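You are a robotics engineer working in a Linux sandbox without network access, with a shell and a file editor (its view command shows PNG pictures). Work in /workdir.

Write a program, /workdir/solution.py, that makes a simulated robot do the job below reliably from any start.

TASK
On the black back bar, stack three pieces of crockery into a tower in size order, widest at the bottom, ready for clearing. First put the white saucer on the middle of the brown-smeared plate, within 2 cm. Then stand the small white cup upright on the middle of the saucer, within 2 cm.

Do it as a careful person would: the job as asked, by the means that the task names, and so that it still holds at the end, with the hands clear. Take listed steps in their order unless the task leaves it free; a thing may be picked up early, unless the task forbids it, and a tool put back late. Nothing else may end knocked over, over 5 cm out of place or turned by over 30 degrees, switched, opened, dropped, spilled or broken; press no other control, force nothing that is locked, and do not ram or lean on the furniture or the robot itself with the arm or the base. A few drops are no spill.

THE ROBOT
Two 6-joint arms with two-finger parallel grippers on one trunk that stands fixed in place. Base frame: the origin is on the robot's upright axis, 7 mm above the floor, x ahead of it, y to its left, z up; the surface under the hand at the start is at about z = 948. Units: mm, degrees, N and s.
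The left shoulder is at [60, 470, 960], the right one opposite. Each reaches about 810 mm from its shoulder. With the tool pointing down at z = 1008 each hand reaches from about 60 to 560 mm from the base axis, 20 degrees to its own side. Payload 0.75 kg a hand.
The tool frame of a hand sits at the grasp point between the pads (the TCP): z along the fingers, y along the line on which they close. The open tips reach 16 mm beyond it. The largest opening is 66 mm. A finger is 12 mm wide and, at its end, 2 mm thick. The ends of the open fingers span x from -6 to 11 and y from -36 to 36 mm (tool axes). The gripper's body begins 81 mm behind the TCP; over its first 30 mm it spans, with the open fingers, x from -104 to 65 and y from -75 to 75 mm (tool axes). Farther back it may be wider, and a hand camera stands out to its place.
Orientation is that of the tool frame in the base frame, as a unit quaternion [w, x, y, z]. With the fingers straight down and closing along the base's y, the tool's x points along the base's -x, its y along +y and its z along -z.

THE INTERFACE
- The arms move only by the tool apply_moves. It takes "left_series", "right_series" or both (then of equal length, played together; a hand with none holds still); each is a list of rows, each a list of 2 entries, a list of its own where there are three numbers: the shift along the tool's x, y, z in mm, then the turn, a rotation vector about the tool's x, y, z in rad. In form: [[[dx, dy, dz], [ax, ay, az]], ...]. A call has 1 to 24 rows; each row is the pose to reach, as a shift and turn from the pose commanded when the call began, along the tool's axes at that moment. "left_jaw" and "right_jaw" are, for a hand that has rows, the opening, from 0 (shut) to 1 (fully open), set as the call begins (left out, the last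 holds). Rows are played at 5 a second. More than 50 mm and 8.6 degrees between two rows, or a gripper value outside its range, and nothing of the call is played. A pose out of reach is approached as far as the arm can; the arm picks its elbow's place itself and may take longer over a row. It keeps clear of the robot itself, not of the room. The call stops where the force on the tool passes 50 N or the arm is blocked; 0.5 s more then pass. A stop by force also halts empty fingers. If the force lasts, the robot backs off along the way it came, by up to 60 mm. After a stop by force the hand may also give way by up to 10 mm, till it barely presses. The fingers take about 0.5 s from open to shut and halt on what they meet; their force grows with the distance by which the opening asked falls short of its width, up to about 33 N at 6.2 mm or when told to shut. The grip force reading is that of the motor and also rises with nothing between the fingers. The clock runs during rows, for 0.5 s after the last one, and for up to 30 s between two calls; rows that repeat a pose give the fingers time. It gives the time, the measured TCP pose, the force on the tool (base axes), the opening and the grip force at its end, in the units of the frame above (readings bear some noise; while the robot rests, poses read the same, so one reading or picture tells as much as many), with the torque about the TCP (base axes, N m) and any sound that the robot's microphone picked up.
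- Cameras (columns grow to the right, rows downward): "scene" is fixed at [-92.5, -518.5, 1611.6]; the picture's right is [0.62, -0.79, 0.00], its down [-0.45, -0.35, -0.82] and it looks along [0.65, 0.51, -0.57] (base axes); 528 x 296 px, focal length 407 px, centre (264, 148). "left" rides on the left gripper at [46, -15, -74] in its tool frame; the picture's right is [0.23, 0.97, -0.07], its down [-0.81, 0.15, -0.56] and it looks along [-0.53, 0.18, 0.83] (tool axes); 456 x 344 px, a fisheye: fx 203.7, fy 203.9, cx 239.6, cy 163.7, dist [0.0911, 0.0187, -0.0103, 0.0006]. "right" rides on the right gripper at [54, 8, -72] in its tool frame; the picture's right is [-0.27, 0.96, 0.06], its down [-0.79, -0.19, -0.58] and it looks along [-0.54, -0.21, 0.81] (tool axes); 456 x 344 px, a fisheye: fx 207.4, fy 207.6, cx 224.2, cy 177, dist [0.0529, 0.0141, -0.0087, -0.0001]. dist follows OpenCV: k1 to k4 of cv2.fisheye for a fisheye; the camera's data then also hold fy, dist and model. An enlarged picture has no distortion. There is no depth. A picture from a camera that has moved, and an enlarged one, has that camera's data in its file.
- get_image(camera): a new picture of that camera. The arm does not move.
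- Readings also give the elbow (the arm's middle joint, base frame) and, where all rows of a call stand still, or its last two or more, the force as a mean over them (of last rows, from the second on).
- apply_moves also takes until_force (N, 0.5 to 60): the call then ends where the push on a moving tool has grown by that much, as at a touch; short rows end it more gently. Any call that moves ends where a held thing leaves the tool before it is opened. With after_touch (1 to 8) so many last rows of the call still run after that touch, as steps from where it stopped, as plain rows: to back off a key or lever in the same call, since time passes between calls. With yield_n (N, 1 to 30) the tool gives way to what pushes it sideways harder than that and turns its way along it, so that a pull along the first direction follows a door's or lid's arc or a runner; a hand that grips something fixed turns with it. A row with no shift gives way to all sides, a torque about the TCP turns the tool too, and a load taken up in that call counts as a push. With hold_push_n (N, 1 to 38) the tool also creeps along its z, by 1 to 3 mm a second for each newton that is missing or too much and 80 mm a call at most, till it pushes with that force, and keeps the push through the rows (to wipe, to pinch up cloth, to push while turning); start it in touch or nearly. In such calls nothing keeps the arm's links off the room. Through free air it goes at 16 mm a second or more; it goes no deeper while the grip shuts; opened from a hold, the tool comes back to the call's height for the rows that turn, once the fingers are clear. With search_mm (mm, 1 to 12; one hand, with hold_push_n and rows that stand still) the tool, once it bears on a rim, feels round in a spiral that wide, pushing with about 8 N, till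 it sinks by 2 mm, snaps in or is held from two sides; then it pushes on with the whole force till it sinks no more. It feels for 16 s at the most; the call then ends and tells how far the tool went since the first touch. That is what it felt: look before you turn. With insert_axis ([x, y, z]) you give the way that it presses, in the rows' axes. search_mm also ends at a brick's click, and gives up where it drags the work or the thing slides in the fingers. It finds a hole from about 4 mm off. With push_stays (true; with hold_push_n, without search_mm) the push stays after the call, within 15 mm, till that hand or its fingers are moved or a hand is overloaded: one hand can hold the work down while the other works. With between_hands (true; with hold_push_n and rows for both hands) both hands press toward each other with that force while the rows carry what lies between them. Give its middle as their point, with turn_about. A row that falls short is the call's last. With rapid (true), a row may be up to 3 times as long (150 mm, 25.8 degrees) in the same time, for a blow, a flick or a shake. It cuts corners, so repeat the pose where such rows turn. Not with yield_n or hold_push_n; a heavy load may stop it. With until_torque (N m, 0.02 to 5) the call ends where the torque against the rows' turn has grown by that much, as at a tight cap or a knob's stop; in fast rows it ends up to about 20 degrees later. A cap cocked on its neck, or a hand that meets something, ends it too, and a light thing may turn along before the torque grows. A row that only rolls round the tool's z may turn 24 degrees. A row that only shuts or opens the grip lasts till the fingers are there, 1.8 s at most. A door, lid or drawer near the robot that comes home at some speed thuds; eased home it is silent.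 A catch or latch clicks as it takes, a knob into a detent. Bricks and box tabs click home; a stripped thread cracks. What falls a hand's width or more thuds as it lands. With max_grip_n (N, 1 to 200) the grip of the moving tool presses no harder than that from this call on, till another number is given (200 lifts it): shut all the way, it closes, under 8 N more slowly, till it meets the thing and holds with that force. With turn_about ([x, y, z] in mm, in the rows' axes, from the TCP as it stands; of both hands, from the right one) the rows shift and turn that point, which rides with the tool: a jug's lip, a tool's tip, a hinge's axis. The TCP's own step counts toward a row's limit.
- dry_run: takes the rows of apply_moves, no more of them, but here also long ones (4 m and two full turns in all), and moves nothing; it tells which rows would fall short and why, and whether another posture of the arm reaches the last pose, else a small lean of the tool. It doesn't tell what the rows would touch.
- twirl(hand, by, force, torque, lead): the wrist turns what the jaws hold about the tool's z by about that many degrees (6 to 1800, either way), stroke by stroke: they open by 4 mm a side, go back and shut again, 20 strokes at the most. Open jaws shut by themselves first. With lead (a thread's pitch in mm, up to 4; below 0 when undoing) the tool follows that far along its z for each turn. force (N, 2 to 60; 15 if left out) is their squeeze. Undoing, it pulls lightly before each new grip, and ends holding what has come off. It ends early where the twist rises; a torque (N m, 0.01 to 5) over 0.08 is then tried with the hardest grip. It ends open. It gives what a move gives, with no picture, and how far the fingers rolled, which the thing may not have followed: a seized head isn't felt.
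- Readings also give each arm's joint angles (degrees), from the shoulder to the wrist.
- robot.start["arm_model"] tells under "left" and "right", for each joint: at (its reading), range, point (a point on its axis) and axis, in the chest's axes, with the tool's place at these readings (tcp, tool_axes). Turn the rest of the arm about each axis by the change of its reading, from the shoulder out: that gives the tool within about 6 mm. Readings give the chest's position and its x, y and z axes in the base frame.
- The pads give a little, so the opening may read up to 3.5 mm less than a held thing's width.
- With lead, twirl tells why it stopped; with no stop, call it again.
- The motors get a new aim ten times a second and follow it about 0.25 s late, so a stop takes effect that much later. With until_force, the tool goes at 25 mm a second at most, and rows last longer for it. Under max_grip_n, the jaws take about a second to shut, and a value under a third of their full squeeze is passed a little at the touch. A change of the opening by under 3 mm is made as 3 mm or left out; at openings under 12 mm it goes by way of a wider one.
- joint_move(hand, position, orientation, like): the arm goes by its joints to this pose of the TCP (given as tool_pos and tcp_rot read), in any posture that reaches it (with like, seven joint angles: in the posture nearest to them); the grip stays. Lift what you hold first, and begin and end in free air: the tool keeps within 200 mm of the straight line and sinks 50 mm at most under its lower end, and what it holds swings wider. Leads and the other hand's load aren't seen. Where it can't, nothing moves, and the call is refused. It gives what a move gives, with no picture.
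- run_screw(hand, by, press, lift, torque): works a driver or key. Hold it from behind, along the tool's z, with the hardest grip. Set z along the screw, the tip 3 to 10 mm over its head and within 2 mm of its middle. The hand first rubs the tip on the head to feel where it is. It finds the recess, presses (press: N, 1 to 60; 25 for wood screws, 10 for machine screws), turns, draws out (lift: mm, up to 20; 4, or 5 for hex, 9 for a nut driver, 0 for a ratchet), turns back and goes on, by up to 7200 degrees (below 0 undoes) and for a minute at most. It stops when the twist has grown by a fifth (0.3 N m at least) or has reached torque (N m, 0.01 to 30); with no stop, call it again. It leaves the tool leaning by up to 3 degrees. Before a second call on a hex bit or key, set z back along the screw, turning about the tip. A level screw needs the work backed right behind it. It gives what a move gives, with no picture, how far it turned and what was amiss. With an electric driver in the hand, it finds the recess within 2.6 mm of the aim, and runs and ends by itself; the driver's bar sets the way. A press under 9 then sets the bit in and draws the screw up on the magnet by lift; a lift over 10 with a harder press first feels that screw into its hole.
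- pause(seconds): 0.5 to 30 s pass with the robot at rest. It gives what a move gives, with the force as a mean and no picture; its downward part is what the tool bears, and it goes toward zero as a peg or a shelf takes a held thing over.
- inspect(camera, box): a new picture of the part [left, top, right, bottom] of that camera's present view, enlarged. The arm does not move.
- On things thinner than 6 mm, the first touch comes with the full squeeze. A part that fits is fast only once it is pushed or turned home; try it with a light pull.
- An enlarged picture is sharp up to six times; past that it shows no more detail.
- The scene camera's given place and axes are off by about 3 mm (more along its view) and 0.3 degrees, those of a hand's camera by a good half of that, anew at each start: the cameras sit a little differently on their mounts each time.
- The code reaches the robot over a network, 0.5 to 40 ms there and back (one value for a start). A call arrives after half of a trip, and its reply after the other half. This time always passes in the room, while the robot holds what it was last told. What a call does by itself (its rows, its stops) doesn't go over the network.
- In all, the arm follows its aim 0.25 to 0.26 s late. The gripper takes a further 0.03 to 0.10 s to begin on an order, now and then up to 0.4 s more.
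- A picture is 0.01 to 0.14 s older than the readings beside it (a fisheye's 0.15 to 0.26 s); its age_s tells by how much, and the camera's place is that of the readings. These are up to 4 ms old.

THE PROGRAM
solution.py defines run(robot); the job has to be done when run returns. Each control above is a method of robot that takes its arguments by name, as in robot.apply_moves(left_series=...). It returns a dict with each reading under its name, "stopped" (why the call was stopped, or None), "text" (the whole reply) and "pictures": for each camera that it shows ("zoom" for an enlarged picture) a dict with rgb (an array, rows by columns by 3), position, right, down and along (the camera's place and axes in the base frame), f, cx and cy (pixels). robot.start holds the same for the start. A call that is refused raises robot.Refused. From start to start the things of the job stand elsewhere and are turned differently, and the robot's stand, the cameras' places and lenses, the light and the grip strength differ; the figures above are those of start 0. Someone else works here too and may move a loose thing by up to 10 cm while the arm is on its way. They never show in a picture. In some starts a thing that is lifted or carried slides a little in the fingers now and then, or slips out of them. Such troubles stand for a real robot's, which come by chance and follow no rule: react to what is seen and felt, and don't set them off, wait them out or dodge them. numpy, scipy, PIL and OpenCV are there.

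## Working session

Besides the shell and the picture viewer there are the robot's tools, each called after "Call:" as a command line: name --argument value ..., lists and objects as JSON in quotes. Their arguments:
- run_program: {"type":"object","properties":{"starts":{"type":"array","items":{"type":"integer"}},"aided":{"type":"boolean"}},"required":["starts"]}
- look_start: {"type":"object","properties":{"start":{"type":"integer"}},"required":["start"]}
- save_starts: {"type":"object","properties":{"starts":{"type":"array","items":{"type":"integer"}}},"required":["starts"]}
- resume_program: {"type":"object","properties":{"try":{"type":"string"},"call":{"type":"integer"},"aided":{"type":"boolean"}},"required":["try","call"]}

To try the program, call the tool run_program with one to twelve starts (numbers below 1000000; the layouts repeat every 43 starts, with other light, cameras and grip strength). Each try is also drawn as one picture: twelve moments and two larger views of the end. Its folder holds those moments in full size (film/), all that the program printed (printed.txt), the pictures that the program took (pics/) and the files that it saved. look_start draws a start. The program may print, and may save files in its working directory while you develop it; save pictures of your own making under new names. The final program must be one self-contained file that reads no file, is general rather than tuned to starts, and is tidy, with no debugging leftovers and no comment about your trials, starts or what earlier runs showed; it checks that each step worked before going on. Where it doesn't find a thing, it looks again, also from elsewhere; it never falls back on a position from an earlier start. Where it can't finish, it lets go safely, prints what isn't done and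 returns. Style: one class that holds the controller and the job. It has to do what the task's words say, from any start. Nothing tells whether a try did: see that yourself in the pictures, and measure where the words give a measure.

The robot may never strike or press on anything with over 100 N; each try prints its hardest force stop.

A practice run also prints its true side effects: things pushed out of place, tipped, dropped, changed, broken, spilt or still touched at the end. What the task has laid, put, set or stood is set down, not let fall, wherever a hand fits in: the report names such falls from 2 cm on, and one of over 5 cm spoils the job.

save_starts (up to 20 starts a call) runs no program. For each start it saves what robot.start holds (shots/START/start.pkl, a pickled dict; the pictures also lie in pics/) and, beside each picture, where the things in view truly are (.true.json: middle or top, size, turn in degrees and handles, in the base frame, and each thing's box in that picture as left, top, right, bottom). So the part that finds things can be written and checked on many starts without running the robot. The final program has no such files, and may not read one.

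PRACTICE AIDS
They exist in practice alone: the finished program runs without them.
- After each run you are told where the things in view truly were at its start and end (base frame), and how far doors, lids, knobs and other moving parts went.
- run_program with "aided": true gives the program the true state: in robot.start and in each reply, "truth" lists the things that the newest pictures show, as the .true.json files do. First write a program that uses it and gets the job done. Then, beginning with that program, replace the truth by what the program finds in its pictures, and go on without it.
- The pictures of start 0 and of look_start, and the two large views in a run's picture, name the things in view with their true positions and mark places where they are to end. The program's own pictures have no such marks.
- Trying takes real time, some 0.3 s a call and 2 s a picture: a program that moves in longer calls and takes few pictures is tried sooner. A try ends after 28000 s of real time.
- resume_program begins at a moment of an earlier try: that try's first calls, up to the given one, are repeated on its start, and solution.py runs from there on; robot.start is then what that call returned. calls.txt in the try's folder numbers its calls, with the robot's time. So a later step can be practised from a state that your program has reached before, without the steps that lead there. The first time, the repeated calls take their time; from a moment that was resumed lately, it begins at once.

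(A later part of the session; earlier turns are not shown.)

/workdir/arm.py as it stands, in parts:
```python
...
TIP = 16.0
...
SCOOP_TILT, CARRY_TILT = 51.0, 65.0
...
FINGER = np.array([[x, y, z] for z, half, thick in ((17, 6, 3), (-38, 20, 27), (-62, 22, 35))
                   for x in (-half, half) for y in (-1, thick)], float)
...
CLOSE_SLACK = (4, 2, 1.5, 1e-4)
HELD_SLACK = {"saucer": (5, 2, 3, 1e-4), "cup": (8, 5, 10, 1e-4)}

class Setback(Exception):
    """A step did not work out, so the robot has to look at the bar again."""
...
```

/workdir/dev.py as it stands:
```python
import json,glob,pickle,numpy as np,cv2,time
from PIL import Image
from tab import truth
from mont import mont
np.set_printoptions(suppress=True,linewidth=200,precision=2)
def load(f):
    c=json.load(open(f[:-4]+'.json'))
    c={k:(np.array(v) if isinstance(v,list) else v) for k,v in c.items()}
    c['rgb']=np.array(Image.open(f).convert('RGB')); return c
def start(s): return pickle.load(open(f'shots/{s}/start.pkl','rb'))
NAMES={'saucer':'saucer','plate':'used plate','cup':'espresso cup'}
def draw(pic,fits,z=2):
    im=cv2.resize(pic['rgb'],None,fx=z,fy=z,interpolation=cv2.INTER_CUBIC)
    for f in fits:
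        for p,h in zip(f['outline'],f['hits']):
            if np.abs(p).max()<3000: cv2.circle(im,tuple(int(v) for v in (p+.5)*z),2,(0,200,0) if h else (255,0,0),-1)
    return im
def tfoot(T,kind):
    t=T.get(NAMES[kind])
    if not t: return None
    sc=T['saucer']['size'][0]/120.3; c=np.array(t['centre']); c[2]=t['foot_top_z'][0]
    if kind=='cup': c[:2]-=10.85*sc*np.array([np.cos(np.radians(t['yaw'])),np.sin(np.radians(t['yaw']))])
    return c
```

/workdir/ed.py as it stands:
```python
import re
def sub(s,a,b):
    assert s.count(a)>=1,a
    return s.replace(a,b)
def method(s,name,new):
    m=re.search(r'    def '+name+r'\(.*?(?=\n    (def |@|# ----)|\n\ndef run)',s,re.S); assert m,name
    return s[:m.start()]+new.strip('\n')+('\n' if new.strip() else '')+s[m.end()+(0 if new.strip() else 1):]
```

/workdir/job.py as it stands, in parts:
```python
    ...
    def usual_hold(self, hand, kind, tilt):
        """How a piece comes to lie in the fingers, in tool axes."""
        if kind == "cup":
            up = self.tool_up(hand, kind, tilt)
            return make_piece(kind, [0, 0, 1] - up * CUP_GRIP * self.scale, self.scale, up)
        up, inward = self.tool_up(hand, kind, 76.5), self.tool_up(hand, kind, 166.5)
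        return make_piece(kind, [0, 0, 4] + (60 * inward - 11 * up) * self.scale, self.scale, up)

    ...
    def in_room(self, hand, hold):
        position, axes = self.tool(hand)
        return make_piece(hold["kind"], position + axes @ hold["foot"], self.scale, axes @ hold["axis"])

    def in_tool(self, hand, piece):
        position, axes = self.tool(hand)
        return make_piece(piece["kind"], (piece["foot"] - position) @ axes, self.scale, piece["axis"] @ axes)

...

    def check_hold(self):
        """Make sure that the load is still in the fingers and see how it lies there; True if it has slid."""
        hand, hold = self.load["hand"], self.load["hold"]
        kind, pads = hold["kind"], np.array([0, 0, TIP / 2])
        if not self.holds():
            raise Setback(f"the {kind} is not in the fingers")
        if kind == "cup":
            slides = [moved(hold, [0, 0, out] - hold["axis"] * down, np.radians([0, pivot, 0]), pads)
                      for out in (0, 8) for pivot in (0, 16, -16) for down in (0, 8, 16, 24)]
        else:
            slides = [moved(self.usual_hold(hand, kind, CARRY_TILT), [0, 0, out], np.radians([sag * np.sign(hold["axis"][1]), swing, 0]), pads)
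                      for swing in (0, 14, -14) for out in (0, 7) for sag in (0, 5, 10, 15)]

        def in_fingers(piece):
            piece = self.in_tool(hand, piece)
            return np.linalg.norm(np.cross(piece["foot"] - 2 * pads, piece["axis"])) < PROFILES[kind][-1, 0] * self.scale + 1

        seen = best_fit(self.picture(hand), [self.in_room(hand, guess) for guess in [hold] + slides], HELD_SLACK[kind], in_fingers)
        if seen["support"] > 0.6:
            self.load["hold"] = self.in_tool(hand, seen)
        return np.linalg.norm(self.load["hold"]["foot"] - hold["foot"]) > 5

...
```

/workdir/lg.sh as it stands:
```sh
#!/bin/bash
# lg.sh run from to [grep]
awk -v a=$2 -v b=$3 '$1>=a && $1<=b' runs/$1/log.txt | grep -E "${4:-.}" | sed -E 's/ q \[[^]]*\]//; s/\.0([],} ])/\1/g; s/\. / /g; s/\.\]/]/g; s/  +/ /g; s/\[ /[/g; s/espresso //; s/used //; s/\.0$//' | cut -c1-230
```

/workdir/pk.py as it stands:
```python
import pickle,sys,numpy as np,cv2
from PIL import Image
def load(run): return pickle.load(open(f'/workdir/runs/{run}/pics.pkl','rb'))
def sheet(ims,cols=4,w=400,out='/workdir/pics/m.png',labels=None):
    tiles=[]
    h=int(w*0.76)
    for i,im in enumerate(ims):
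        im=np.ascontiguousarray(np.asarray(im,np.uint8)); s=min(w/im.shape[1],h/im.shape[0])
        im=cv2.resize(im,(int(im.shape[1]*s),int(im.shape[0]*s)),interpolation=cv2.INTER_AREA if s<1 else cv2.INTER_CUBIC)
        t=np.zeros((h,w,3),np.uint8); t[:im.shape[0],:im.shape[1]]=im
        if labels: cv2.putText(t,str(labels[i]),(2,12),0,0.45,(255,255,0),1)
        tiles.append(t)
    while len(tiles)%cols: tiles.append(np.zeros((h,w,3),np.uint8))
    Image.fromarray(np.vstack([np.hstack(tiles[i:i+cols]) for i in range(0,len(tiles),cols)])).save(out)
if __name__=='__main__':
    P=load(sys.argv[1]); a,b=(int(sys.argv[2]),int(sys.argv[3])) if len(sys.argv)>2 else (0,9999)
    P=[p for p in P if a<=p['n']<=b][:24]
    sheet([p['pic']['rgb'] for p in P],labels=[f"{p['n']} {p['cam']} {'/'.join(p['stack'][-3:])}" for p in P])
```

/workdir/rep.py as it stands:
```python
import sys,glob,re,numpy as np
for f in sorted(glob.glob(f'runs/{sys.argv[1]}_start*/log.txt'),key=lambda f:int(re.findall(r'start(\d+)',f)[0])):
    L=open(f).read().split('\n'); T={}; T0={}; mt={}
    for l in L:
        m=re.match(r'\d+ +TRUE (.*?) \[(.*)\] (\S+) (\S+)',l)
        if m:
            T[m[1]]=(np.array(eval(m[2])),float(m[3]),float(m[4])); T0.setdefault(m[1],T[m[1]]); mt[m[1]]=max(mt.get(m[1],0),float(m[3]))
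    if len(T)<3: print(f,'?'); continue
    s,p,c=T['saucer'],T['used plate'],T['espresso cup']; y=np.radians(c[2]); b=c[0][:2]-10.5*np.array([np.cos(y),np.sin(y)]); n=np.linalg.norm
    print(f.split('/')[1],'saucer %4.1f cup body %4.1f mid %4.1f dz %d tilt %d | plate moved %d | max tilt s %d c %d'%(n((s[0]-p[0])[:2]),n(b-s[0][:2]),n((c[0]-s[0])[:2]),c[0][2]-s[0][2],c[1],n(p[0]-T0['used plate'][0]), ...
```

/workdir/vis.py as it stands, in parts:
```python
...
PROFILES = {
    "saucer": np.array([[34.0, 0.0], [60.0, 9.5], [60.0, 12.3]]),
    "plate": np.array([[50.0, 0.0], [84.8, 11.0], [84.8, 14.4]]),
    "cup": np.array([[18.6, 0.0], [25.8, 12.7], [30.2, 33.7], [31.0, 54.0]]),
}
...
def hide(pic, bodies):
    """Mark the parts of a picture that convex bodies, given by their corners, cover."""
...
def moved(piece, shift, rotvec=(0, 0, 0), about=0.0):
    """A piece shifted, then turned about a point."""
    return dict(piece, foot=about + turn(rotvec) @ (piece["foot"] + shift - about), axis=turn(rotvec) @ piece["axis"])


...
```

Call:
run_program --starts '[5,6,7,10,11,12,26,16,17,18,19,20]' --aided true

```text
start 5: the program ran to its end; ended at 152 s after 122 calls; force stops 0; side effects: none; picture: runs/012_start5/film.png
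truly, at the start (base frame, mm): saucer middle [638.0, 564.0, 963.0], turned 77.0 degrees; used plate top [602.0, 289.0, 964.0], turned 72.0 degrees; espresso cup middle [706.0, 123.0, 984.0], turned -13.0 degrees
truly, at the end (base frame, mm): saucer middle [602.0, 290.0, 970.0], turned 49.0 degrees; used plate top [602.0, 289.0, 964.0], turned 72.0 degrees; espresso cup middle [613.0, 294.0, 999.0], turned 0.0 degrees
truly, parts that move: roll drawer slides from 0 (shut) to 376 (open) mm: 63.3 at the start, 63.3 to 63.3 on the way, 63.3 at the end

start 6: the program ran to its end; ended at 140 s after 120 calls; force stops 0; side effects: none; picture: runs/012_start6/film.png
truly, at the start (base frame, mm): saucer middle [475.0, 264.0, 848.0], turned 137.0 degrees; used plate top [520.0, 19.0, 849.0], turned 22.0 degrees; espresso cup middle [370.0, -168.0, 867.0], turned -10.0 degrees; used plate middle [520.0, 19.0, 849.0], turned -158.0 degrees; sponge middle [664.0, 281.0, 858.0]; roll drawer middle [445.0, 120.0, 717.0], slid to 39.2 (shut 0.0, open 327.0); spare till roll middle [455.0, 352.0, 706.0], turned -2.0 degrees
truly, at the end (base frame, mm): saucer middle [514.0, 30.0, 855.0], turned 118.0 degrees; used plate top [519.0, 21.0, 849.0], turned 22.0 degrees; espresso cup middle [526.0, 37.0, 879.0], turned 13.0 degrees
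truly, parts that move: roll drawer slides from 0 (shut) to 327 (open) mm: 39.2 at the start, 39.2 to 39.2 on the way, 39.2 at the end

start 7: the program ran to its end; ended at 155 s after 124 calls; force stops 0; side effects: none; picture: runs/012_start7/film.png
truly, at the start (base frame, mm): saucer middle [421.0, 137.0, 926.0], turned 24.0 degrees; used plate top [523.0, -139.0, 927.0], turned 55.0 degrees; espresso cup middle [712.0, -130.0, 947.0], turned 6.0 degrees; used plate middle [523.0, -139.0, 927.0], turned -125.0 degrees; roll drawer middle [437.0, 237.0, 781.0], slid to 61.1 (shut 0.0, open 362.0)
truly, at the end (base frame, mm): saucer middle [516.0, -139.0, 933.0], turned -10.0 degrees; used plate top [523.0, -139.0, 927.0], turned 55.0 degrees; espresso cup middle [525.0, -137.0, 961.0], turned 15.0 degrees; used plate middle [523.0, -139.0, 927.0], turned -125.0 degrees
truly, parts that move: roll drawer slides from 0 (shut) to 362 (open) mm: 61.1 at the start, 61.1 to 61.1 on the way, 61.1 at the end
Looking again: the cup has been moved.

start 10: the program ran to its end; ended at 240 s after 199 calls; force stops 0; side effects: none; picture: runs/012_start10/film.png
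truly, at the start (base frame, mm): saucer middle [360.0, 278.0, 930.0], turned 167.0 degrees; used plate top [486.0, -52.0, 931.0], turned 74.0 degrees; espresso cup middle [509.0, -288.0, 951.0], turned 23.0 degrees; used plate middle [486.0, -52.0, 931.0], turned -106.0 degrees; roll drawer middle [420.0, 110.0, 785.0], slid to 61.0 (shut 0.0, open 362.0)
truly, at the end (base frame, mm): saucer middle [334.0, 127.0, 910.0], turned 166.0 degrees; used plate top [486.0, -52.0, 931.0], turned 74.0 degrees; espresso cup middle [509.0, -288.0, 951.0], turned 23.0 degrees; spare till roll middle [399.0, 366.0, 771.0], turned 5.0 degrees; chicken pie middle [402.0, 810.0, 949.0], turned 5.0 degrees; pie plate middle [402.0, 810.0, 931.0], turned 5.0 degrees; spare till roll middle [407.0, 285.0, 771.0], turned 5.0 degrees
truly, parts that move: roll drawer slides from 0 (shut) to 362 (open) mm: 61 at the start, 61 to 61 on the way, 61 at the end
Looking again: the left hand was stopped.
Looking again: cannot see the saucer.
Looking again: cannot see the saucer.
Not done: the saucer is not seen on the middle of the plate.
Not done: the cup is not seen on the middle of the saucer.

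start 11: the program ran to its end; ended at 146 s after 115 calls; force stops 0; side effects: none; picture: runs/012_start11/film.png
truly, at the start (base frame, mm): saucer middle [501.0, 322.0, 882.0], turned 35.0 degrees; used plate top [414.0, 17.0, 883.0], turned 168.0 degrees; espresso cup middle [585.0, 17.0, 902.0], turned 2.0 degrees; used plate middle [414.0, 17.0, 883.0], turned -12.0 degrees; roll drawer middle [388.0, 173.0, 745.0], slid to 27.0 (shut 0.0, open 342.0); sponge middle [768.0, 362.0, 892.0]
truly, at the end (base frame, mm): saucer middle [417.0, 12.0, 889.0], turned -1.0 degrees; used plate top [414.0, 17.0, 883.0], turned 168.0 degrees; espresso cup middle [426.0, 15.0, 915.0], turned 16.0 degrees; chicken pie middle [379.0, 834.0, 900.0], turned 2.0 degrees
truly, parts that move: roll drawer slides from 0 (shut) to 342 (open) mm: 27 at the start, 27 to 27 on the way, 27 at the end

start 12: the program ran to its end; ended at 141 s after 112 calls; force stops 0; side effects: none; picture: runs/012_start12/film.png
truly, at the start (base frame, mm): saucer middle [419.0, 352.0, 841.0], turned -101.0 degrees; used plate top [457.0, 47.0, 841.0], turned -31.0 degrees; espresso cup middle [535.0, -210.0, 859.0], turned 8.0 degrees; used plate middle [457.0, 47.0, 842.0], turned 149.0 degrees; roll drawer middle [459.0, 145.0, 709.0], slid to 0.0 (shut 0.0, open 330.0); sponge middle [645.0, 318.0, 850.0]
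truly, at the end (base frame, mm): saucer middle [459.0, 57.0, 847.0], turned -119.0 degrees; used plate top [456.0, 50.0, 841.0], turned -31.0 degrees; espresso cup middle [465.0, 61.0, 872.0], turned 32.0 degrees; chicken pie middle [430.0, 787.0, 858.0], turned 16.0 degrees
truly, parts that move: roll drawer slides from 0 (shut) to 330 (open) mm: 0 at the start, 0 to 0 on the way, 0 at the end

start 26: the program ran to its end; ended at 148 s after 124 calls; force stops 0; side effects: none; picture: runs/012_start26/film.png
truly, at the start (base frame, mm): saucer middle [510.0, 159.0, 960.0], turned -148.0 degrees; used plate top [680.0, -100.0, 961.0], turned -64.0 degrees; espresso cup middle [495.0, -334.0, 981.0], turned 13.0 degrees; chicken pie middle [597.0, 683.0, 980.0], turned -19.0 degrees; pie plate middle [597.0, 683.0, 961.0], turned -19.0 degrees; roll drawer middle [540.0, -35.0, 810.0], slid to 0.0 (shut 0.0, open 374.0); used plate middle [680.0, -100.0, 961.0], turned 116.0 degrees
truly, at the end (base frame, mm): saucer middle [682.0, -100.0, 967.0], turned -167.0 degrees; used plate top [680.0, -100.0, 961.0], turned -64.0 degrees; espresso cup middle [687.0, -90.0, 996.0], turned 46.0 degrees; chicken pie middle [597.0, 683.0, 980.0], turned -19.0 degrees; pie plate middle [597.0, 683.0, 961.0], turned -19.0 degrees
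truly, parts that move: roll drawer slides from 0 (shut) to 374 (open) mm: 0 at the start, 0 to 0 on the way, 0 at the end

start 16: the program ran to its end; ended at 151 s after 119 calls; force stops 0; side effects: none; picture: runs/012_start16/film.png
truly, at the start (base frame, mm): saucer middle [559.0, 148.0, 935.0], turned 78.0 degrees; used plate top [486.0, -60.0, 936.0], turned 33.0 degrees; espresso cup middle [706.0, -292.0, 955.0], turned 10.0 degrees; used plate middle [486.0, -60.0, 936.0], turned -147.0 degrees; chicken pie middle [500.0, 861.0, 954.0], turned -2.0 degrees; pie plate middle [500.0, 861.0, 936.0], turned -2.0 degrees
truly, at the end (base frame, mm): saucer middle [483.0, -60.0, 942.0], turned 61.0 degrees; espresso cup middle [492.0, -54.0, 970.0], turned 37.0 degrees
truly, parts that move: roll drawer slides from 0 (shut) to 364 (open) mm: 0 at the start, 0 to 0 on the way, 0 at the end

start 17: the program ran to its end; ended at 150 s after 124 calls; force stops 0; side effects: none; picture: runs/012_start17/film.png
truly, at the start (base frame, mm): saucer middle [432.0, -81.0, 889.0], turned -31.0 degrees; used plate top [490.0, -265.0, 889.0], turned 89.0 degrees; espresso cup middle [615.0, -417.0, 908.0], turned 6.0 degrees; chicken pie middle [508.0, 540.0, 907.0], turned -16.0 degrees; pie plate middle [508.0, 540.0, 890.0], turned -16.0 degrees; used plate middle [490.0, -265.0, 890.0], turned -91.0 degrees
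truly, at the end (base frame, mm): saucer middle [499.0, -265.0, 895.0], turned -49.0 degrees; used plate top [489.0, -266.0, 889.0], turned 89.0 degrees; espresso cup middle [509.0, -262.0, 921.0], turned 32.0 degrees; used plate middle [489.0, -266.0, 890.0], turned -91.0 degrees
truly, parts that move: roll drawer slides from 0 (shut) to 343 (open) mm: 0 at the start, 0 to 0 on the way, 0 at the end
Looking again: the cup has been moved.

start 18: the program ran to its end; ended at 169 s after 132 calls; force stops 0; side effects: none; picture: runs/012_start18/film.png
truly, at the start (base frame, mm): saucer middle [603.0, 350.0, 984.0], turned 101.0 degrees; used plate top [489.0, 98.0, 985.0], turned 166.0 degrees; espresso cup middle [615.0, -133.0, 1005.0], turned -11.0 degrees
truly, at the end (base frame, mm): saucer middle [488.0, 90.0, 991.0], turned 68.0 degrees; used plate top [490.0, 98.0, 985.0], turned 166.0 degrees; espresso cup middle [498.0, 92.0, 1020.0], turned 11.0 degrees
truly, parts that move: roll drawer slides from 0 (shut) to 379 (open) mm: 0 at the start, 0 to 0 on the way, 0 at the end
Looking again: the saucer has been moved.

start 19: the program ran to its end; ended at 159 s after 126 calls; force stops 0; side effects: none; picture: runs/012_start19/film.png
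truly, at the start (base frame, mm): saucer middle [440.0, 110.0, 840.0], turned -56.0 degrees; used plate top [421.0, -76.0, 841.0], turned -77.0 degrees; espresso cup middle [573.0, -191.0, 858.0], turned -10.0 degrees; used plate middle [421.0, -76.0, 841.0], turned 103.0 degrees; roll drawer middle [429.0, 121.0, 709.0], slid to 0.0 (shut 0.0, open 328.0)
truly, at the end (base frame, mm): saucer middle [426.0, -84.0, 846.0], turned -69.0 degrees; used plate top [420.0, -75.0, 841.0], turned -77.0 degrees; espresso cup middle [435.0, -82.0, 871.0], turned 10.0 degrees
truly, parts that move: roll drawer slides from 0 (shut) to 328 (open) mm: 0 at the start, 0 to 0 on the way, 0 at the end
Looking again: the cup has been moved.

start 20: the program ran to its end; ended at 143 s after 110 calls; force stops 0; side effects: none; picture: runs/012_start20/film.png
truly, at the start (base frame, mm): saucer middle [399.0, 245.0, 866.0], turned 129.0 degrees; used plate top [481.0, 1.0, 867.0], turned 52.0 degrees; espresso cup middle [342.0, -176.0, 886.0], turned -15.0 degrees; used plate middle [481.0, 1.0, 867.0], turned -128.0 degrees; roll drawer middle [428.0, 93.0, 731.0], slid to 49.4 (shut 0.0, open 339.0); sponge middle [648.0, 243.0, 876.0]
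truly, at the end (base frame, mm): saucer middle [476.0, 6.0, 873.0], turned 118.0 degrees; used plate top [481.0, 1.0, 867.0], turned 52.0 degrees; espresso cup middle [483.0, 10.0, 899.0], turned 13.0 degrees
truly, parts that move: roll drawer slides from 0 (shut) to 339 (open) mm: 49.4 at the start, 49.4 to 49.4 on the way, 49.4 at the end
```

```bash
cd /workdir; python3 rep.py 012; grep -c SLID runs/012*/log.txt | tr '\n' ' '; ./lg.sh 012_start10 7 50
```

```text
012_start5 saucer  1.0 cup body  4.0 mid 11.7 dz 29 tilt 0 | plate moved 0 | max tilt s 18 c 6 [0. 1.] [0. 4.] []
012_start6 saucer 10.3 cup body  5.0 mid 13.9 dz 24 tilt 0 | plate moved 2 | max tilt s 17 c 6 [-5.  9.] [2. 5.] []
012_start7 saucer  7.0 cup body  1.3 mid  9.2 dz 28 tilt 0 | plate moved 0 | max tilt s 18 c 3 [-7.  0.] [-1. -1.] ['80 the cup has been moved.']
012_start10 saucer 234.8 cup body 450.5 mid 450.4 dz 41 tilt 0 | plate moved 0 | max tilt s 31 c 0 [-152.  179.] [ 165. -419.] ['41 the left hand was stopped.', '97 cannot see the saucer.', '149 cannot see the saucer.', '199199 PRINT Not done: the saucer is not seen on', '199199 PRINT Not done: the cup is not seen on th']
012_start11 saucer  5.8 cup body  1.1 mid  9.5 dz 26 tilt 0 | plate moved 0 | max tilt s 19 c 3 [ 3. -5.] [-1.  0.] []
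012_start12 saucer  7.6 cup body  3.3 mid  7.2 dz 25 tilt 0 | plate moved 3 | max tilt s 17 c 15 [3. 7.] [-3. -2.] []
012_start16 saucer  3.0 cup body  0.7 mid 10.8 dz 28 tilt 0 | plate moved 0 | max tilt s 18 c 4 [-3.  0.] [ 1. -0.] []
012_start17 saucer 10.0 cup body  2.8 mid 10.4 dz 26 tilt 0 | plate moved 1 | max tilt s 18 c 13 [10.  1.] [ 1. -3.] ['70 the cup has been moved.']
012_start18 saucer  8.2 cup body  0.3 mid 10.2 dz 29 tilt 0 | plate moved 1 | max tilt s 17 c 4 [-2. -8.] [-0. -0.] ['15 the saucer has been moved.']
012_start19 saucer 10.8 cup body  1.4 mid  9.2 dz 25 tilt 0 | plate moved 1 | max tilt s 27 c 2 [ 6. -9.] [-1.  0.] ['78 the cup has been moved.']
012_start20 saucer  7.1 cup body  3.6 mid  8.1 dz 26 tilt 0 | plate moved 0 | max tilt s 17 c 17 [-5.  5.] [-3.  2.] []
012_start26 saucer  2.0 cup body  3.4 mid 11.2 dz 29 tilt 0 | plate moved 0 | max tilt s 18 c 3 [2. 0.] [-2.  2.] []
runs/012_start10/log.txt:1 runs/012_start11/log.txt:1 runs/012_start12/log.txt:0 runs/012_start16/log.txt:0 runs/012_start17/log.txt:3 runs/012_start18/log.txt:0 runs/012_start19/log.txt:5 runs/012_start20/log.txt:0 runs/012_start26/log.txt:1 runs/012_start5/log.txt:0 runs/012_start6/log.txt:0 runs/012_start7/log.txt:0 9 SURVEY level 919.5 scale 0.988 handle 175 {'plate': [484, -43, 919], 'cup': [497, -285, 919], 'saucer': [358, 288, 919]} {}
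9 PLAN saucer {'hand': 'left', 'tilt': 65, 'swing': -40, 'effort': 30.518096168994393}
10 mv l [318 364 1045 51 -90 -40] e [0.9 0.8 -0.6] F [1 -4 6] w 22.3
11 track saucer [365.7 280.1 926.5] skew [-2.1 0 1.6] sup 1
12 mv l [328 354 1002 51 -90 -40] e [-2.1 1.4 -0.8] F [0 2 7] w 22.3
13 track saucer [366.4 281.8 926.8] skew [-1.8 0 1.6] sup 1
14 mv l [331 353 963 51 -90 -40] e [-0.8 -0.2 -0.6] F [1 3 8] w 22.3
15 closely sup 0.98
15 track close saucer [367.5 283.1 924.9] [0 0]
16 mv l [333 352 955 51 -90 -40] e [0.3 -0.3 0.9] F [1 2 8] w 22.3
17 mv l [333 351 953 51 -90 -40] e [-0.7 0.2 0.8] F [1 3 7] w 22.3
18 mv l [334 350 951 51 -90 -40] e [-0.7 -0.5 0.8] F [1 2 7] w 22.3
19 mv l [335 350 949 51 -90 -40] e [-1.2 -0.3 -0.8] F [-4 2 4] w 22.3
20 mv l [335 349 947 51 -90 -40] e [-1.6 0.5 1.1] F [-9 10 12] w 22.3
21 mv l [336 348 945 51 -90 -40] e [-1.7 1.3 3 ] F [-12 13 19] w 22.1
21 touch 3
22 mv l [337 346 951 51 -90 -40] e [-1.9 -0.5 0.2] F [-1 1 -9] w 22.3
23 mv l [341 340 950 51 -90 -40] e [-0.8 -0.2 -1.6] F [-16 3 4] w 22.3
24 TRUE saucer [360, 278, 930] 0 166
24 mv l [344 335 951 51 -90 -40] e [-0.6 -1 -0.8] F [-12 1 0] w 22.3
25 TRUE saucer [361, 274, 930] 0 166
25 mv l [347 330 951 51 -90 -40] e [-1.8 -1.1 -1.8] F [-12 3 -0] w 22.3
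26 TRUE saucer [363, 269, 933] 6 165
26 jaws 0 6.7
27 TRUE saucer [362, 270, 941] 18 164
27 mv l [347 329 969 58 -90 -40] e [0.1 -0.7 1 ] F [9 -1 -3] w 3
28 TRUE saucer [360, 269, 970] 12 164
28 mv l [346 332 994 65 -90 -40] e [-0.7 -2.3 -1.6] F [12 -0 -5] w 3
29 hold [-0 -1.6 64 ] [0.06 -0.97 -0.25] 0.93 
30 TRUE saucer [371, 245, 971] 12 163
30 mv l [360 308 995 65 -90 -38] e [-3.5 -1.8 -2.6] F [-12 3 -1] w 3
31 TRUE saucer [375, 245, 972] 12 164
31 mv l [360 308 995 65 -90 -38] e [0.3 -1 -1.6] F [-8 -0 -0] w 3
32 hold [0.1 -1.2 64.4] [0.06 -0.97 -0.24] 0.98 
33 TRUE saucer [392, 215, 974] 12 163
33 mv l [376 276 996 65 -90 -36] e [0.8 0.7 -0.2] F [-12 4 -0] w 3
34 hold [-0 -1.3 65.2] [0.06 -0.97 -0.24] 1 
35 TRUE saucer [406, 179, 975] 12 162
35 mv l [392 242 996 65 -90 -33] e [0.6 -0.5 0.1] F [-12 2 -0] w 3
36 hold [0.3 -1.1 64.3] [0.06 -0.97 -0.24] 1 
37 TRUE saucer [420, 139, 972] 12 161
37 mv l [409 202 996 65 -90 -31] e [-1.8 -0.5 -2.9] F [-12 6 -0] w 3
38 hold [-0.1 -1 63.5] [0.06 -0.97 -0.23] 0.93 
39 TRUE saucer [438, 96, 952] 31 165
39 mv l [424 159 996 65 -90 -29] e [0.8 0.6 -1.6] F [-12 6 -1] w 2.8
40 hold [13.5 14.5 65.7] [-0.02 -1 0.03] 0.64 SLID
41 TRUE saucer [438, 105, 926] 0 168
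41 TEXT stopped in row 4 (left hand): the held thing left the tool; the commanded pose is now the measured one
41 mv l [437 159 1022 65 -90 -29] e [1.4 0.2 1.6] F [1 -2 0] w 0
41 PRINT Looking again: the left hand was stopped.
42 TRUE saucer [425, 108, 911] 29 168
42 mv l [270 470 1130 0 0 0] e [-1.5 0.5 4.4] F [-7 -3 -10] w 66
44 TRUE saucer [424, 108, 910] 27 168
45 TRUE saucer [423, 109, 910] 29 168
46 TRUE saucer [422, 109, 911] 27 168
47 TRUE saucer [421, 109, 910] 28 168
48 TRUE saucer [414, 110, 910] 27 168
48 mv l [242 365 1130 0 0 0] e [-1.4 1.2 0.7] F [2 -1 6] w 66
49 TRUE saucer [407, 112, 909] 27 168
49 mv r [165 -288 1130 0 0 0] e [-3.4 2.2 -1.2] F [-1 0 -3] w 66
```

View /workdir/runs/012_start10/film.png

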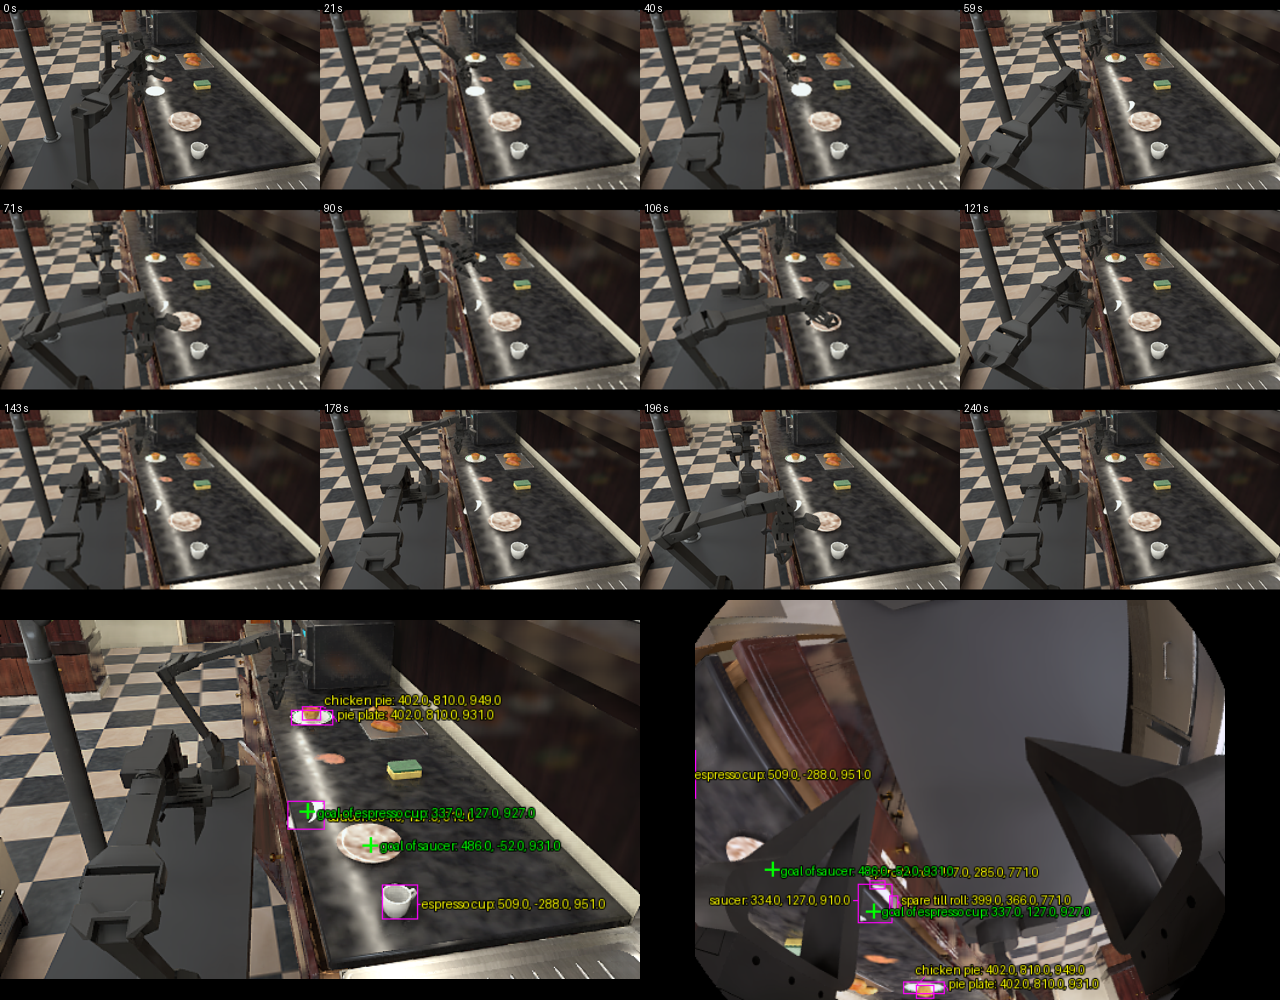

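```bash
cd /workdir; ./lg.sh 012_start12 73 108 'TRUE cup|hold|jaws|touch|track|PLAN'; echo; ./lg.sh 012_start20 78 106 'TRUE cup|hold|jaws|touch'; echo; ./lg.sh 012_start19 28 68 'TRUE|hold|jaws|touch|track'
```

```text
76 jaws 0 49.9
78 hold [23.9 0.4 22.4] [-0.77 0 -0.64] 0.95 
80 hold [23.4 0.3 22.7] [-0.78 0 -0.63] 1 
82 hold [23.8 0.1 22.7] [-0.77 0 -0.64] 0.98 
84 hold [23.7 0.3 22.4] [-0.77 0.01 -0.64] 0.98 
86 hold [23.9 0.5 22.1] [-0.77 0.01 -0.64] 0.93 
88 hold [23.9 0.3 22.7] [-0.78 0 -0.62] 0.81 
90 hold [24 0.2 22.6] [-0.79 0 -0.62] 0.86 
91 track plate [458.4 52.4 836 ] skew [0 -0.4 1.8] sup 1
93 hold [19.8 -0.4 24.2] [-0.59 0.05 -0.8 ] 0.85 
95 hold [19.8 -0.4 24.2] [-0.59 0.05 -0.8 ] 0.49 
97 hold [23.8 0 22.8] [-0.78 0 -0.62] 0.79 
105 touch 13.4
106 jaws 66 65.9

78 jaws 0 54
80 hold [24.4 0.5 24 ] [-0.79 0.01 -0.62] 1 
82 hold [24.4 0.7 24.3] [-0.79 0.01 -0.62] 1 
84 hold [24.7 0.6 23.8] [-0.78 0.01 -0.62] 1 
86 hold [24.5 0.5 23.8] [-0.78 0.01 -0.63] 1 
88 hold [24.7 0.5 23.6] [-0.78 0.01 -0.63] 0.91 
90 hold [24.3 0.2 24.2] [-0.79 0.01 -0.61] 0.93 
93 hold [24.7 0.3 24.3] [-0.79 0.01 -0.61] 0.83 
95 hold [24.9 0.5 24 ] [-0.79 0.01 -0.61] 0.96 
97 hold [20.7 1.3 25.9] [-0.57 -0.04 -0.82] 0.73 
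103 touch 19.6
104 jaws 66 65.6

28 TRUE saucer [448, 102, 849] 17 -58
29 TRUE saucer [445, 103, 868] 24 -58
30 hold [-1.2 8.2 57.1] [0.02 -1 -0.02] 0.88 SLID
31 TRUE saucer [449, 100, 883] 22 -57
32 hold [-1.2 6.7 59.2] [0.02 -1 -0.05] 0.9 
33 TRUE saucer [444, 63, 882] 22 -60
34 hold [-0.9 6.6 60.2] [0.01 -1 -0.06] 0.8 
35 TRUE saucer [439, 17, 883] 22 -64
36 hold [-1.5 6.9 60.3] [0.03 -1 -0.05] 0.76 
37 TRUE saucer [429, -30, 882] 22 -67
38 hold [16.5 2.7 63 ] [-0.05 -1 -0.02] 0.73 SLID
39 TRUE saucer [442, -16, 883] 21 -65
40 hold [13.9 3.2 62.8] [-0.03 -1 -0.02] 0.76 
41 TRUE saucer [432, -68, 880] 24 -69
42 hold [-1.1 7.6 57.5] [0.02 -1 -0.03] 0.9 SLID
43 TRUE saucer [425, -83, 884] 23 -70
44 hold [-1.2 8.1 58 ] [0.02 -1 -0.03] 0.95 
45 TRUE saucer [425, -84, 884] 23 -70
45 track plate [419.7 -78.5 837.5] skew [-1 0 2.6] sup 0.88
46 TRUE saucer [424, -87, 870] 27 -71
47 hold [-2.2 7.5 65 ] [0.03 -1 -0.07] 0.69 SLID
48 TRUE saucer [421, -80, 868] 27 -71
49 hold [-2 8.6 57.7] [0.01 -1 0.01] 0.71 SLID
50 TRUE saucer [425, -86, 873] 27 -71
51 hold [-1.5 8 58.4] [0.02 -1 -0.02] 0.85 
52 TRUE saucer [426, -85, 864] 24 -70
53 TRUE saucer [427, -85, 863] 23 -70
54 TRUE saucer [427, -86, 863] 22 -70
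55 TRUE saucer [427, -87, 862] 20 -70
56 TRUE saucer [427, -86, 861] 19 -70
56 touch 4.7
57 TRUE saucer [426, -85, 846] 0 -69
57 jaws 22 22.3
65 TRUE saucer [427, -86, 846] 0 -69
65 TRUE plate [422, -77, 841] 0 103
65 touch 9.4
66 TRUE saucer [426, -84, 846] 0 -69
66 TRUE plate [420, -75, 841] 0 103
```

```bash
cd /workdir && python3 - <<'E'
from ed import *
j=open('job.py').read()
j=method(j,'check_hold','''
    def slides(self, hand, hold):
        """The ways in which a piece may have slid in the fingers."""
        pads = np.array([0, 0, TIP / 2])
        if hold["kind"] == "cup":
            return [moved(hold, [0, 0, out] - hold["axis"] * down, np.radians([0, pivot, 0]), pads)
                    for out in (0, 8) for pivot in (0, 16, -16) for down in (0, 8, 16, 24)]
        hold = self.usual_hold(hand, "saucer", CARRY_TILT)
        return [moved(hold, [0, 0, out], np.radians([sag * np.sign(hold["axis"][1]), swing, 0]), pads)
                for swing in (0, 14, -14) for out in (0, 7) for sag in (0, 5, 10, 15, 20)]

    def check_hold(self):
        """Make sure that the load is still in the fingers and see how it lies there; True if it has slid."""
        hand, hold = self.load["hand"], self.load["hold"]
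        kind = hold["kind"]
        if not self.holds():
            raise Setback(f"the {kind} is not in the fingers")

        def in_fingers(piece):
            piece = self.in_tool(hand, piece)
            return np.linalg.norm(np.cross(piece["foot"] - [0, 0, TIP], piece["axis"])) < PROFILES[kind][-1, 0] * self.scale

        pic = self.picture(hand)
        seen = fit_outline(pic, self.in_room(hand, hold), STILL_SLACK, 1, True)
        if seen["support"] < 0.75:
            slid = best_fit(pic, [self.in_room(hand, guess) for guess in self.slides(hand, hold)], HELD_SLACK[kind], in_fingers)
            seen = slid if slid["support"] > seen["support"] + 0.25 else seen
        if seen["support"] > 0.6:
            self.load["hold"] = self.in_tool(hand, seen)
        return np.linalg.norm(self.load["hold"]["foot"] - hold["foot"]) > 5
''')
open('job.py','w').write(j)
a=open('arm.py').read()
a=sub(a,'HELD_SLACK =','STILL_SLACK = (0.7, 0.7, 0.5, 1e-4)\nHELD_SLACK =')
open('arm.py','w').write(a)
E
cat > t18.py <<'E'
import pk,sys,numpy as np,time,glob,os
np.set_printoptions(suppress=True,precision=2,linewidth=200)
exec(open('vis.py').read()+open('arm.py').read()+open('job.py').read())
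from dev import start
class R: pass
L=[]
_f=fit_outline;_b=best_fit
def best_fit(*a):
    r=_b(*a); L.append(round(r['support'],2)); return r
def fit_outline(*a):
    r=_f(*a)
    if a[2]==STILL_SLACK: L.append(round(r['support'],2))
    return r
CAM={}
def fixed(p):
    pic={k:(np.array(v,float) if isinstance(v,list) else v) for k,v in p['pic'].items()}
    pos,A=p['tool']; C=np.array([pic['right'],pic['down'],pic['along']]).T
    if p['cam'] not in CAM: CAM[p['cam']]=A.T@C
    E=A@CAM[p['cam']]@C.T
    pic.update({n:E@pic[n] for n in ('right','down','along')},position=pos+E@(pic['position']-pos))
    f=FINGER+[0,p['width']/2,0]
    return hide(pic,[pos+f*[1,s,1]@A.T for s in (1,-1)])
class C(CrockeryStacker):
    def tool(s,h): return s.p['tool']
    def holds(s): return True
    def picture(s,h): return fixed(s.p)
if __name__=='__main__':
  for run in sorted(sum([glob.glob('runs/'+a+'*') for a in sys.argv[1:]],[])):
    r=R(); r.start=start(0); c=C(r); CAM.clear(); new=True
    for p in pk.load(os.path.basename(run)):
        if 'tool' in p and not p['zoom']: fixed(p)
        if 'close_in' in p['stack']: new=True
        if 'check_hold' in p['stack']:
            if new: c.load=dict(hand=p['cam'],hold=p['hold']); new=False
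            c.p=p; c.scale=p['scale']; L.clear(); s=c.check_hold(); h=c.load['hold']
            T=p['T']['saucer' if h['kind']=='saucer' else 'espresso cup']; tilt=np.degrees(np.arccos(c.in_room(0,h)['axis'][2]))
            if len(L)>1 or abs(tilt-T['tilt'])>5: print(run[5:],p['n'],h['kind'],[float(x) for x in L],h['foot'].round(),round(tilt),T['tilt'],'SLID' if s else '')
E
python3 t18.py 012 011_start5 011_start6 011_start10
```

```text
011_start10 30 saucer [0.22, 0.96] [ 1. -1. 64.] 11 13 
011_start10 36 saucer [0.6, 0.89] [ 2.  1. 66.] 12 13 
011_start10 75 cup [0.27, 1.0] [28. -1. 29.] 1 1 
011_start10 77 cup [0.06, 0.97] [54. -4. 30.] 20 22 SLID
011_start10 89 cup [0.25, 0.86] [56. -4. 35.] 26 28 SLID
011_start5 32 saucer [0.49, 0.89] [ 1. -2. 66.] 11 12 
011_start5 36 saucer [0.18, 0.9] [-7. 11. 68.] 23 24 SLID
011_start5 38 saucer [0.33, 0.71] [-20.  11.  64.] 25 26 SLID
011_start5 40 saucer [0.53, 0.76] [-20.  11.  64.] 24 24 
011_start5 43 saucer [0.33, 0.73] [-10.   6.  65.] 18 24 SLID
011_start5 81 cup [0.14, 0.97] [54. -2. 33.] 5 3 SLID
011_start5 120 cup [0.55, 0.96] [35.  0. 22.] 3 0 
011_start5 145 cup [0.67, 0.94] [33.  0. 21.] 2 1 
011_start6 36 saucer [0.02, 0.93] [ 1. -1. 57.] 10 12 
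011_start6 116 cup [0.37, 0.98] [25. -0. 33.] 8 0 SLID
011_start6 118 cup [0.98] [25. -0. 33.] 8 1 
011_start6 120 cup [0.06, 0.9] [41. -0. 40.] 10 10 SLID
011_start6 124 cup [0.4, 0.93] [44. -0. 37.] 16 14 
012_start10 29 saucer [0.28, 0.93] [-0. -2. 64.] 12 12 
012_start10 40 saucer [0.4, 0.86] [-1. 18. 68.] 31 31 SLID
012_start11 30 saucer [0.12, 1.0] [-2.  2. 62.] 16 16 SLID
012_start11 87 cup [0.73, 0.98] [27.  1. 22.] 0 1 
012_start11 93 cup [0.66, 0.82] [27.  1. 22.] 1 2 
012_start11 96 cup [0.6, 0.82] [27.  1. 22.] 1 0 
012_start11 100 cup [0.68, 0.84] [27.  1. 22.] 2 1 
012_start12 29 saucer [0.19, 1.0] [ 4. -1. 57.] 11 10 
012_start12 95 cup [0.37, 0.51] [23.  1. 22.] 14 15 
012_start16 31 saucer [0.18, 1.0] [ 1. -2. 62.] 11 12 
012_start16 83 cup [0.07, 0.93] [23. -1. 23.] 0 0 
012_start16 100 cup [0.66, 0.7] [23. -1. 24.] 3 1 
012_start17 30 saucer [0.4, 0.96] [ 6.  2. 61.] 13 13 SLID
012_start17 103 cup [0.43, 0.52] [25.  0. 22.] 11 12 
012_start17 105 cup [0.66, 0.72] [25. -0. 22.] 11 12 
012_start17 107 cup [0.66, 0.82] [25. -0. 22.] 11 13 
012_start17 109 cup [0.73, 0.89] [25. -0. 22.] 1 3 
012_start18 43 saucer [0.11, 0.98] [-2.  0. 65.] 12 12 
012_start18 115 cup [0.68, 0.79] [33. -0. 21.] 2 1 
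012_start19 30 saucer [0.26, 0.88] [-1.  8. 57.] 24 24 SLID
012_start19 32 saucer [0.45, 0.9] [-1.  7. 59.] 22 22 
012_start19 36 saucer [0.64, 0.78] [-1.  7. 59.] 22 22 
012_start19 38 saucer [0.61, 0.71] [-1.  6. 59.] 22 22 
012_start19 40 saucer [0.61, 0.67] [-1.  6. 59.] 22 21 
012_start19 42 saucer [0.31, 0.9] [-1.  8. 57.] 24 24 
012_start19 47 saucer [0.61, 0.68] [-1.  8. 57.] 27 27 
012_start19 49 saucer [0.56, 0.71] [-1.  8. 57.] 27 27 
012_start19 94 cup [0.31, 0.98] [21. -1. 22.] 1 0 
012_start20 31 saucer [0.43, 1.0] [-1. -2. 60.] 10 11 
012_start20 80 cup [0.47, 1.0] [24.  0. 24.] 2 0 
012_start20 97 cup [0.7, 0.73] [25.  1. 24.] 1 1 
012_start26 33 saucer [0.44, 1.0] [ 2.  5. 66.] 10 11 
012_start26 51 saucer [0.65, 0.87] [ 2.  5. 66.] 14 15 
012_start26 86 cup [0.34, 0.94] [26.  0. 26.] 4 3 SLID
012_start26 98 cup [0.74, 0.88] [26.  0. 26.] 6 2 
012_start26 100 cup [0.71, 0.81] [26. -0. 26.] 6 1 
012_start26 102 cup [0.72, 0.88] [26.  0. 26.] 6 1 
012_start26 105 cup [0.74, 0.92] [26.  0. 26.] 6 1 
012_start26 109 cup [0.66, 0.69] [26.  0. 26.] 6 1 
012_start5 88 cup [0.62, 0.96] [34. -0. 20.] 6 6 
012_start6 36 saucer [0.02, 0.93] [-1. -1. 57.] 12 12 
012_start6 43 saucer [0.48, 0.89] [ 1.  1. 59.] 14 14 
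012_start6 105 cup [0.67, 0.84] [25.  2. 22.] 1 0 
012_start7 96 cup [0.23, 1.0] [29.  2. 24.] 3 0 
012_start7 105 cup [0.74, 0.74] [29.  2. 24.] 0 0 
```

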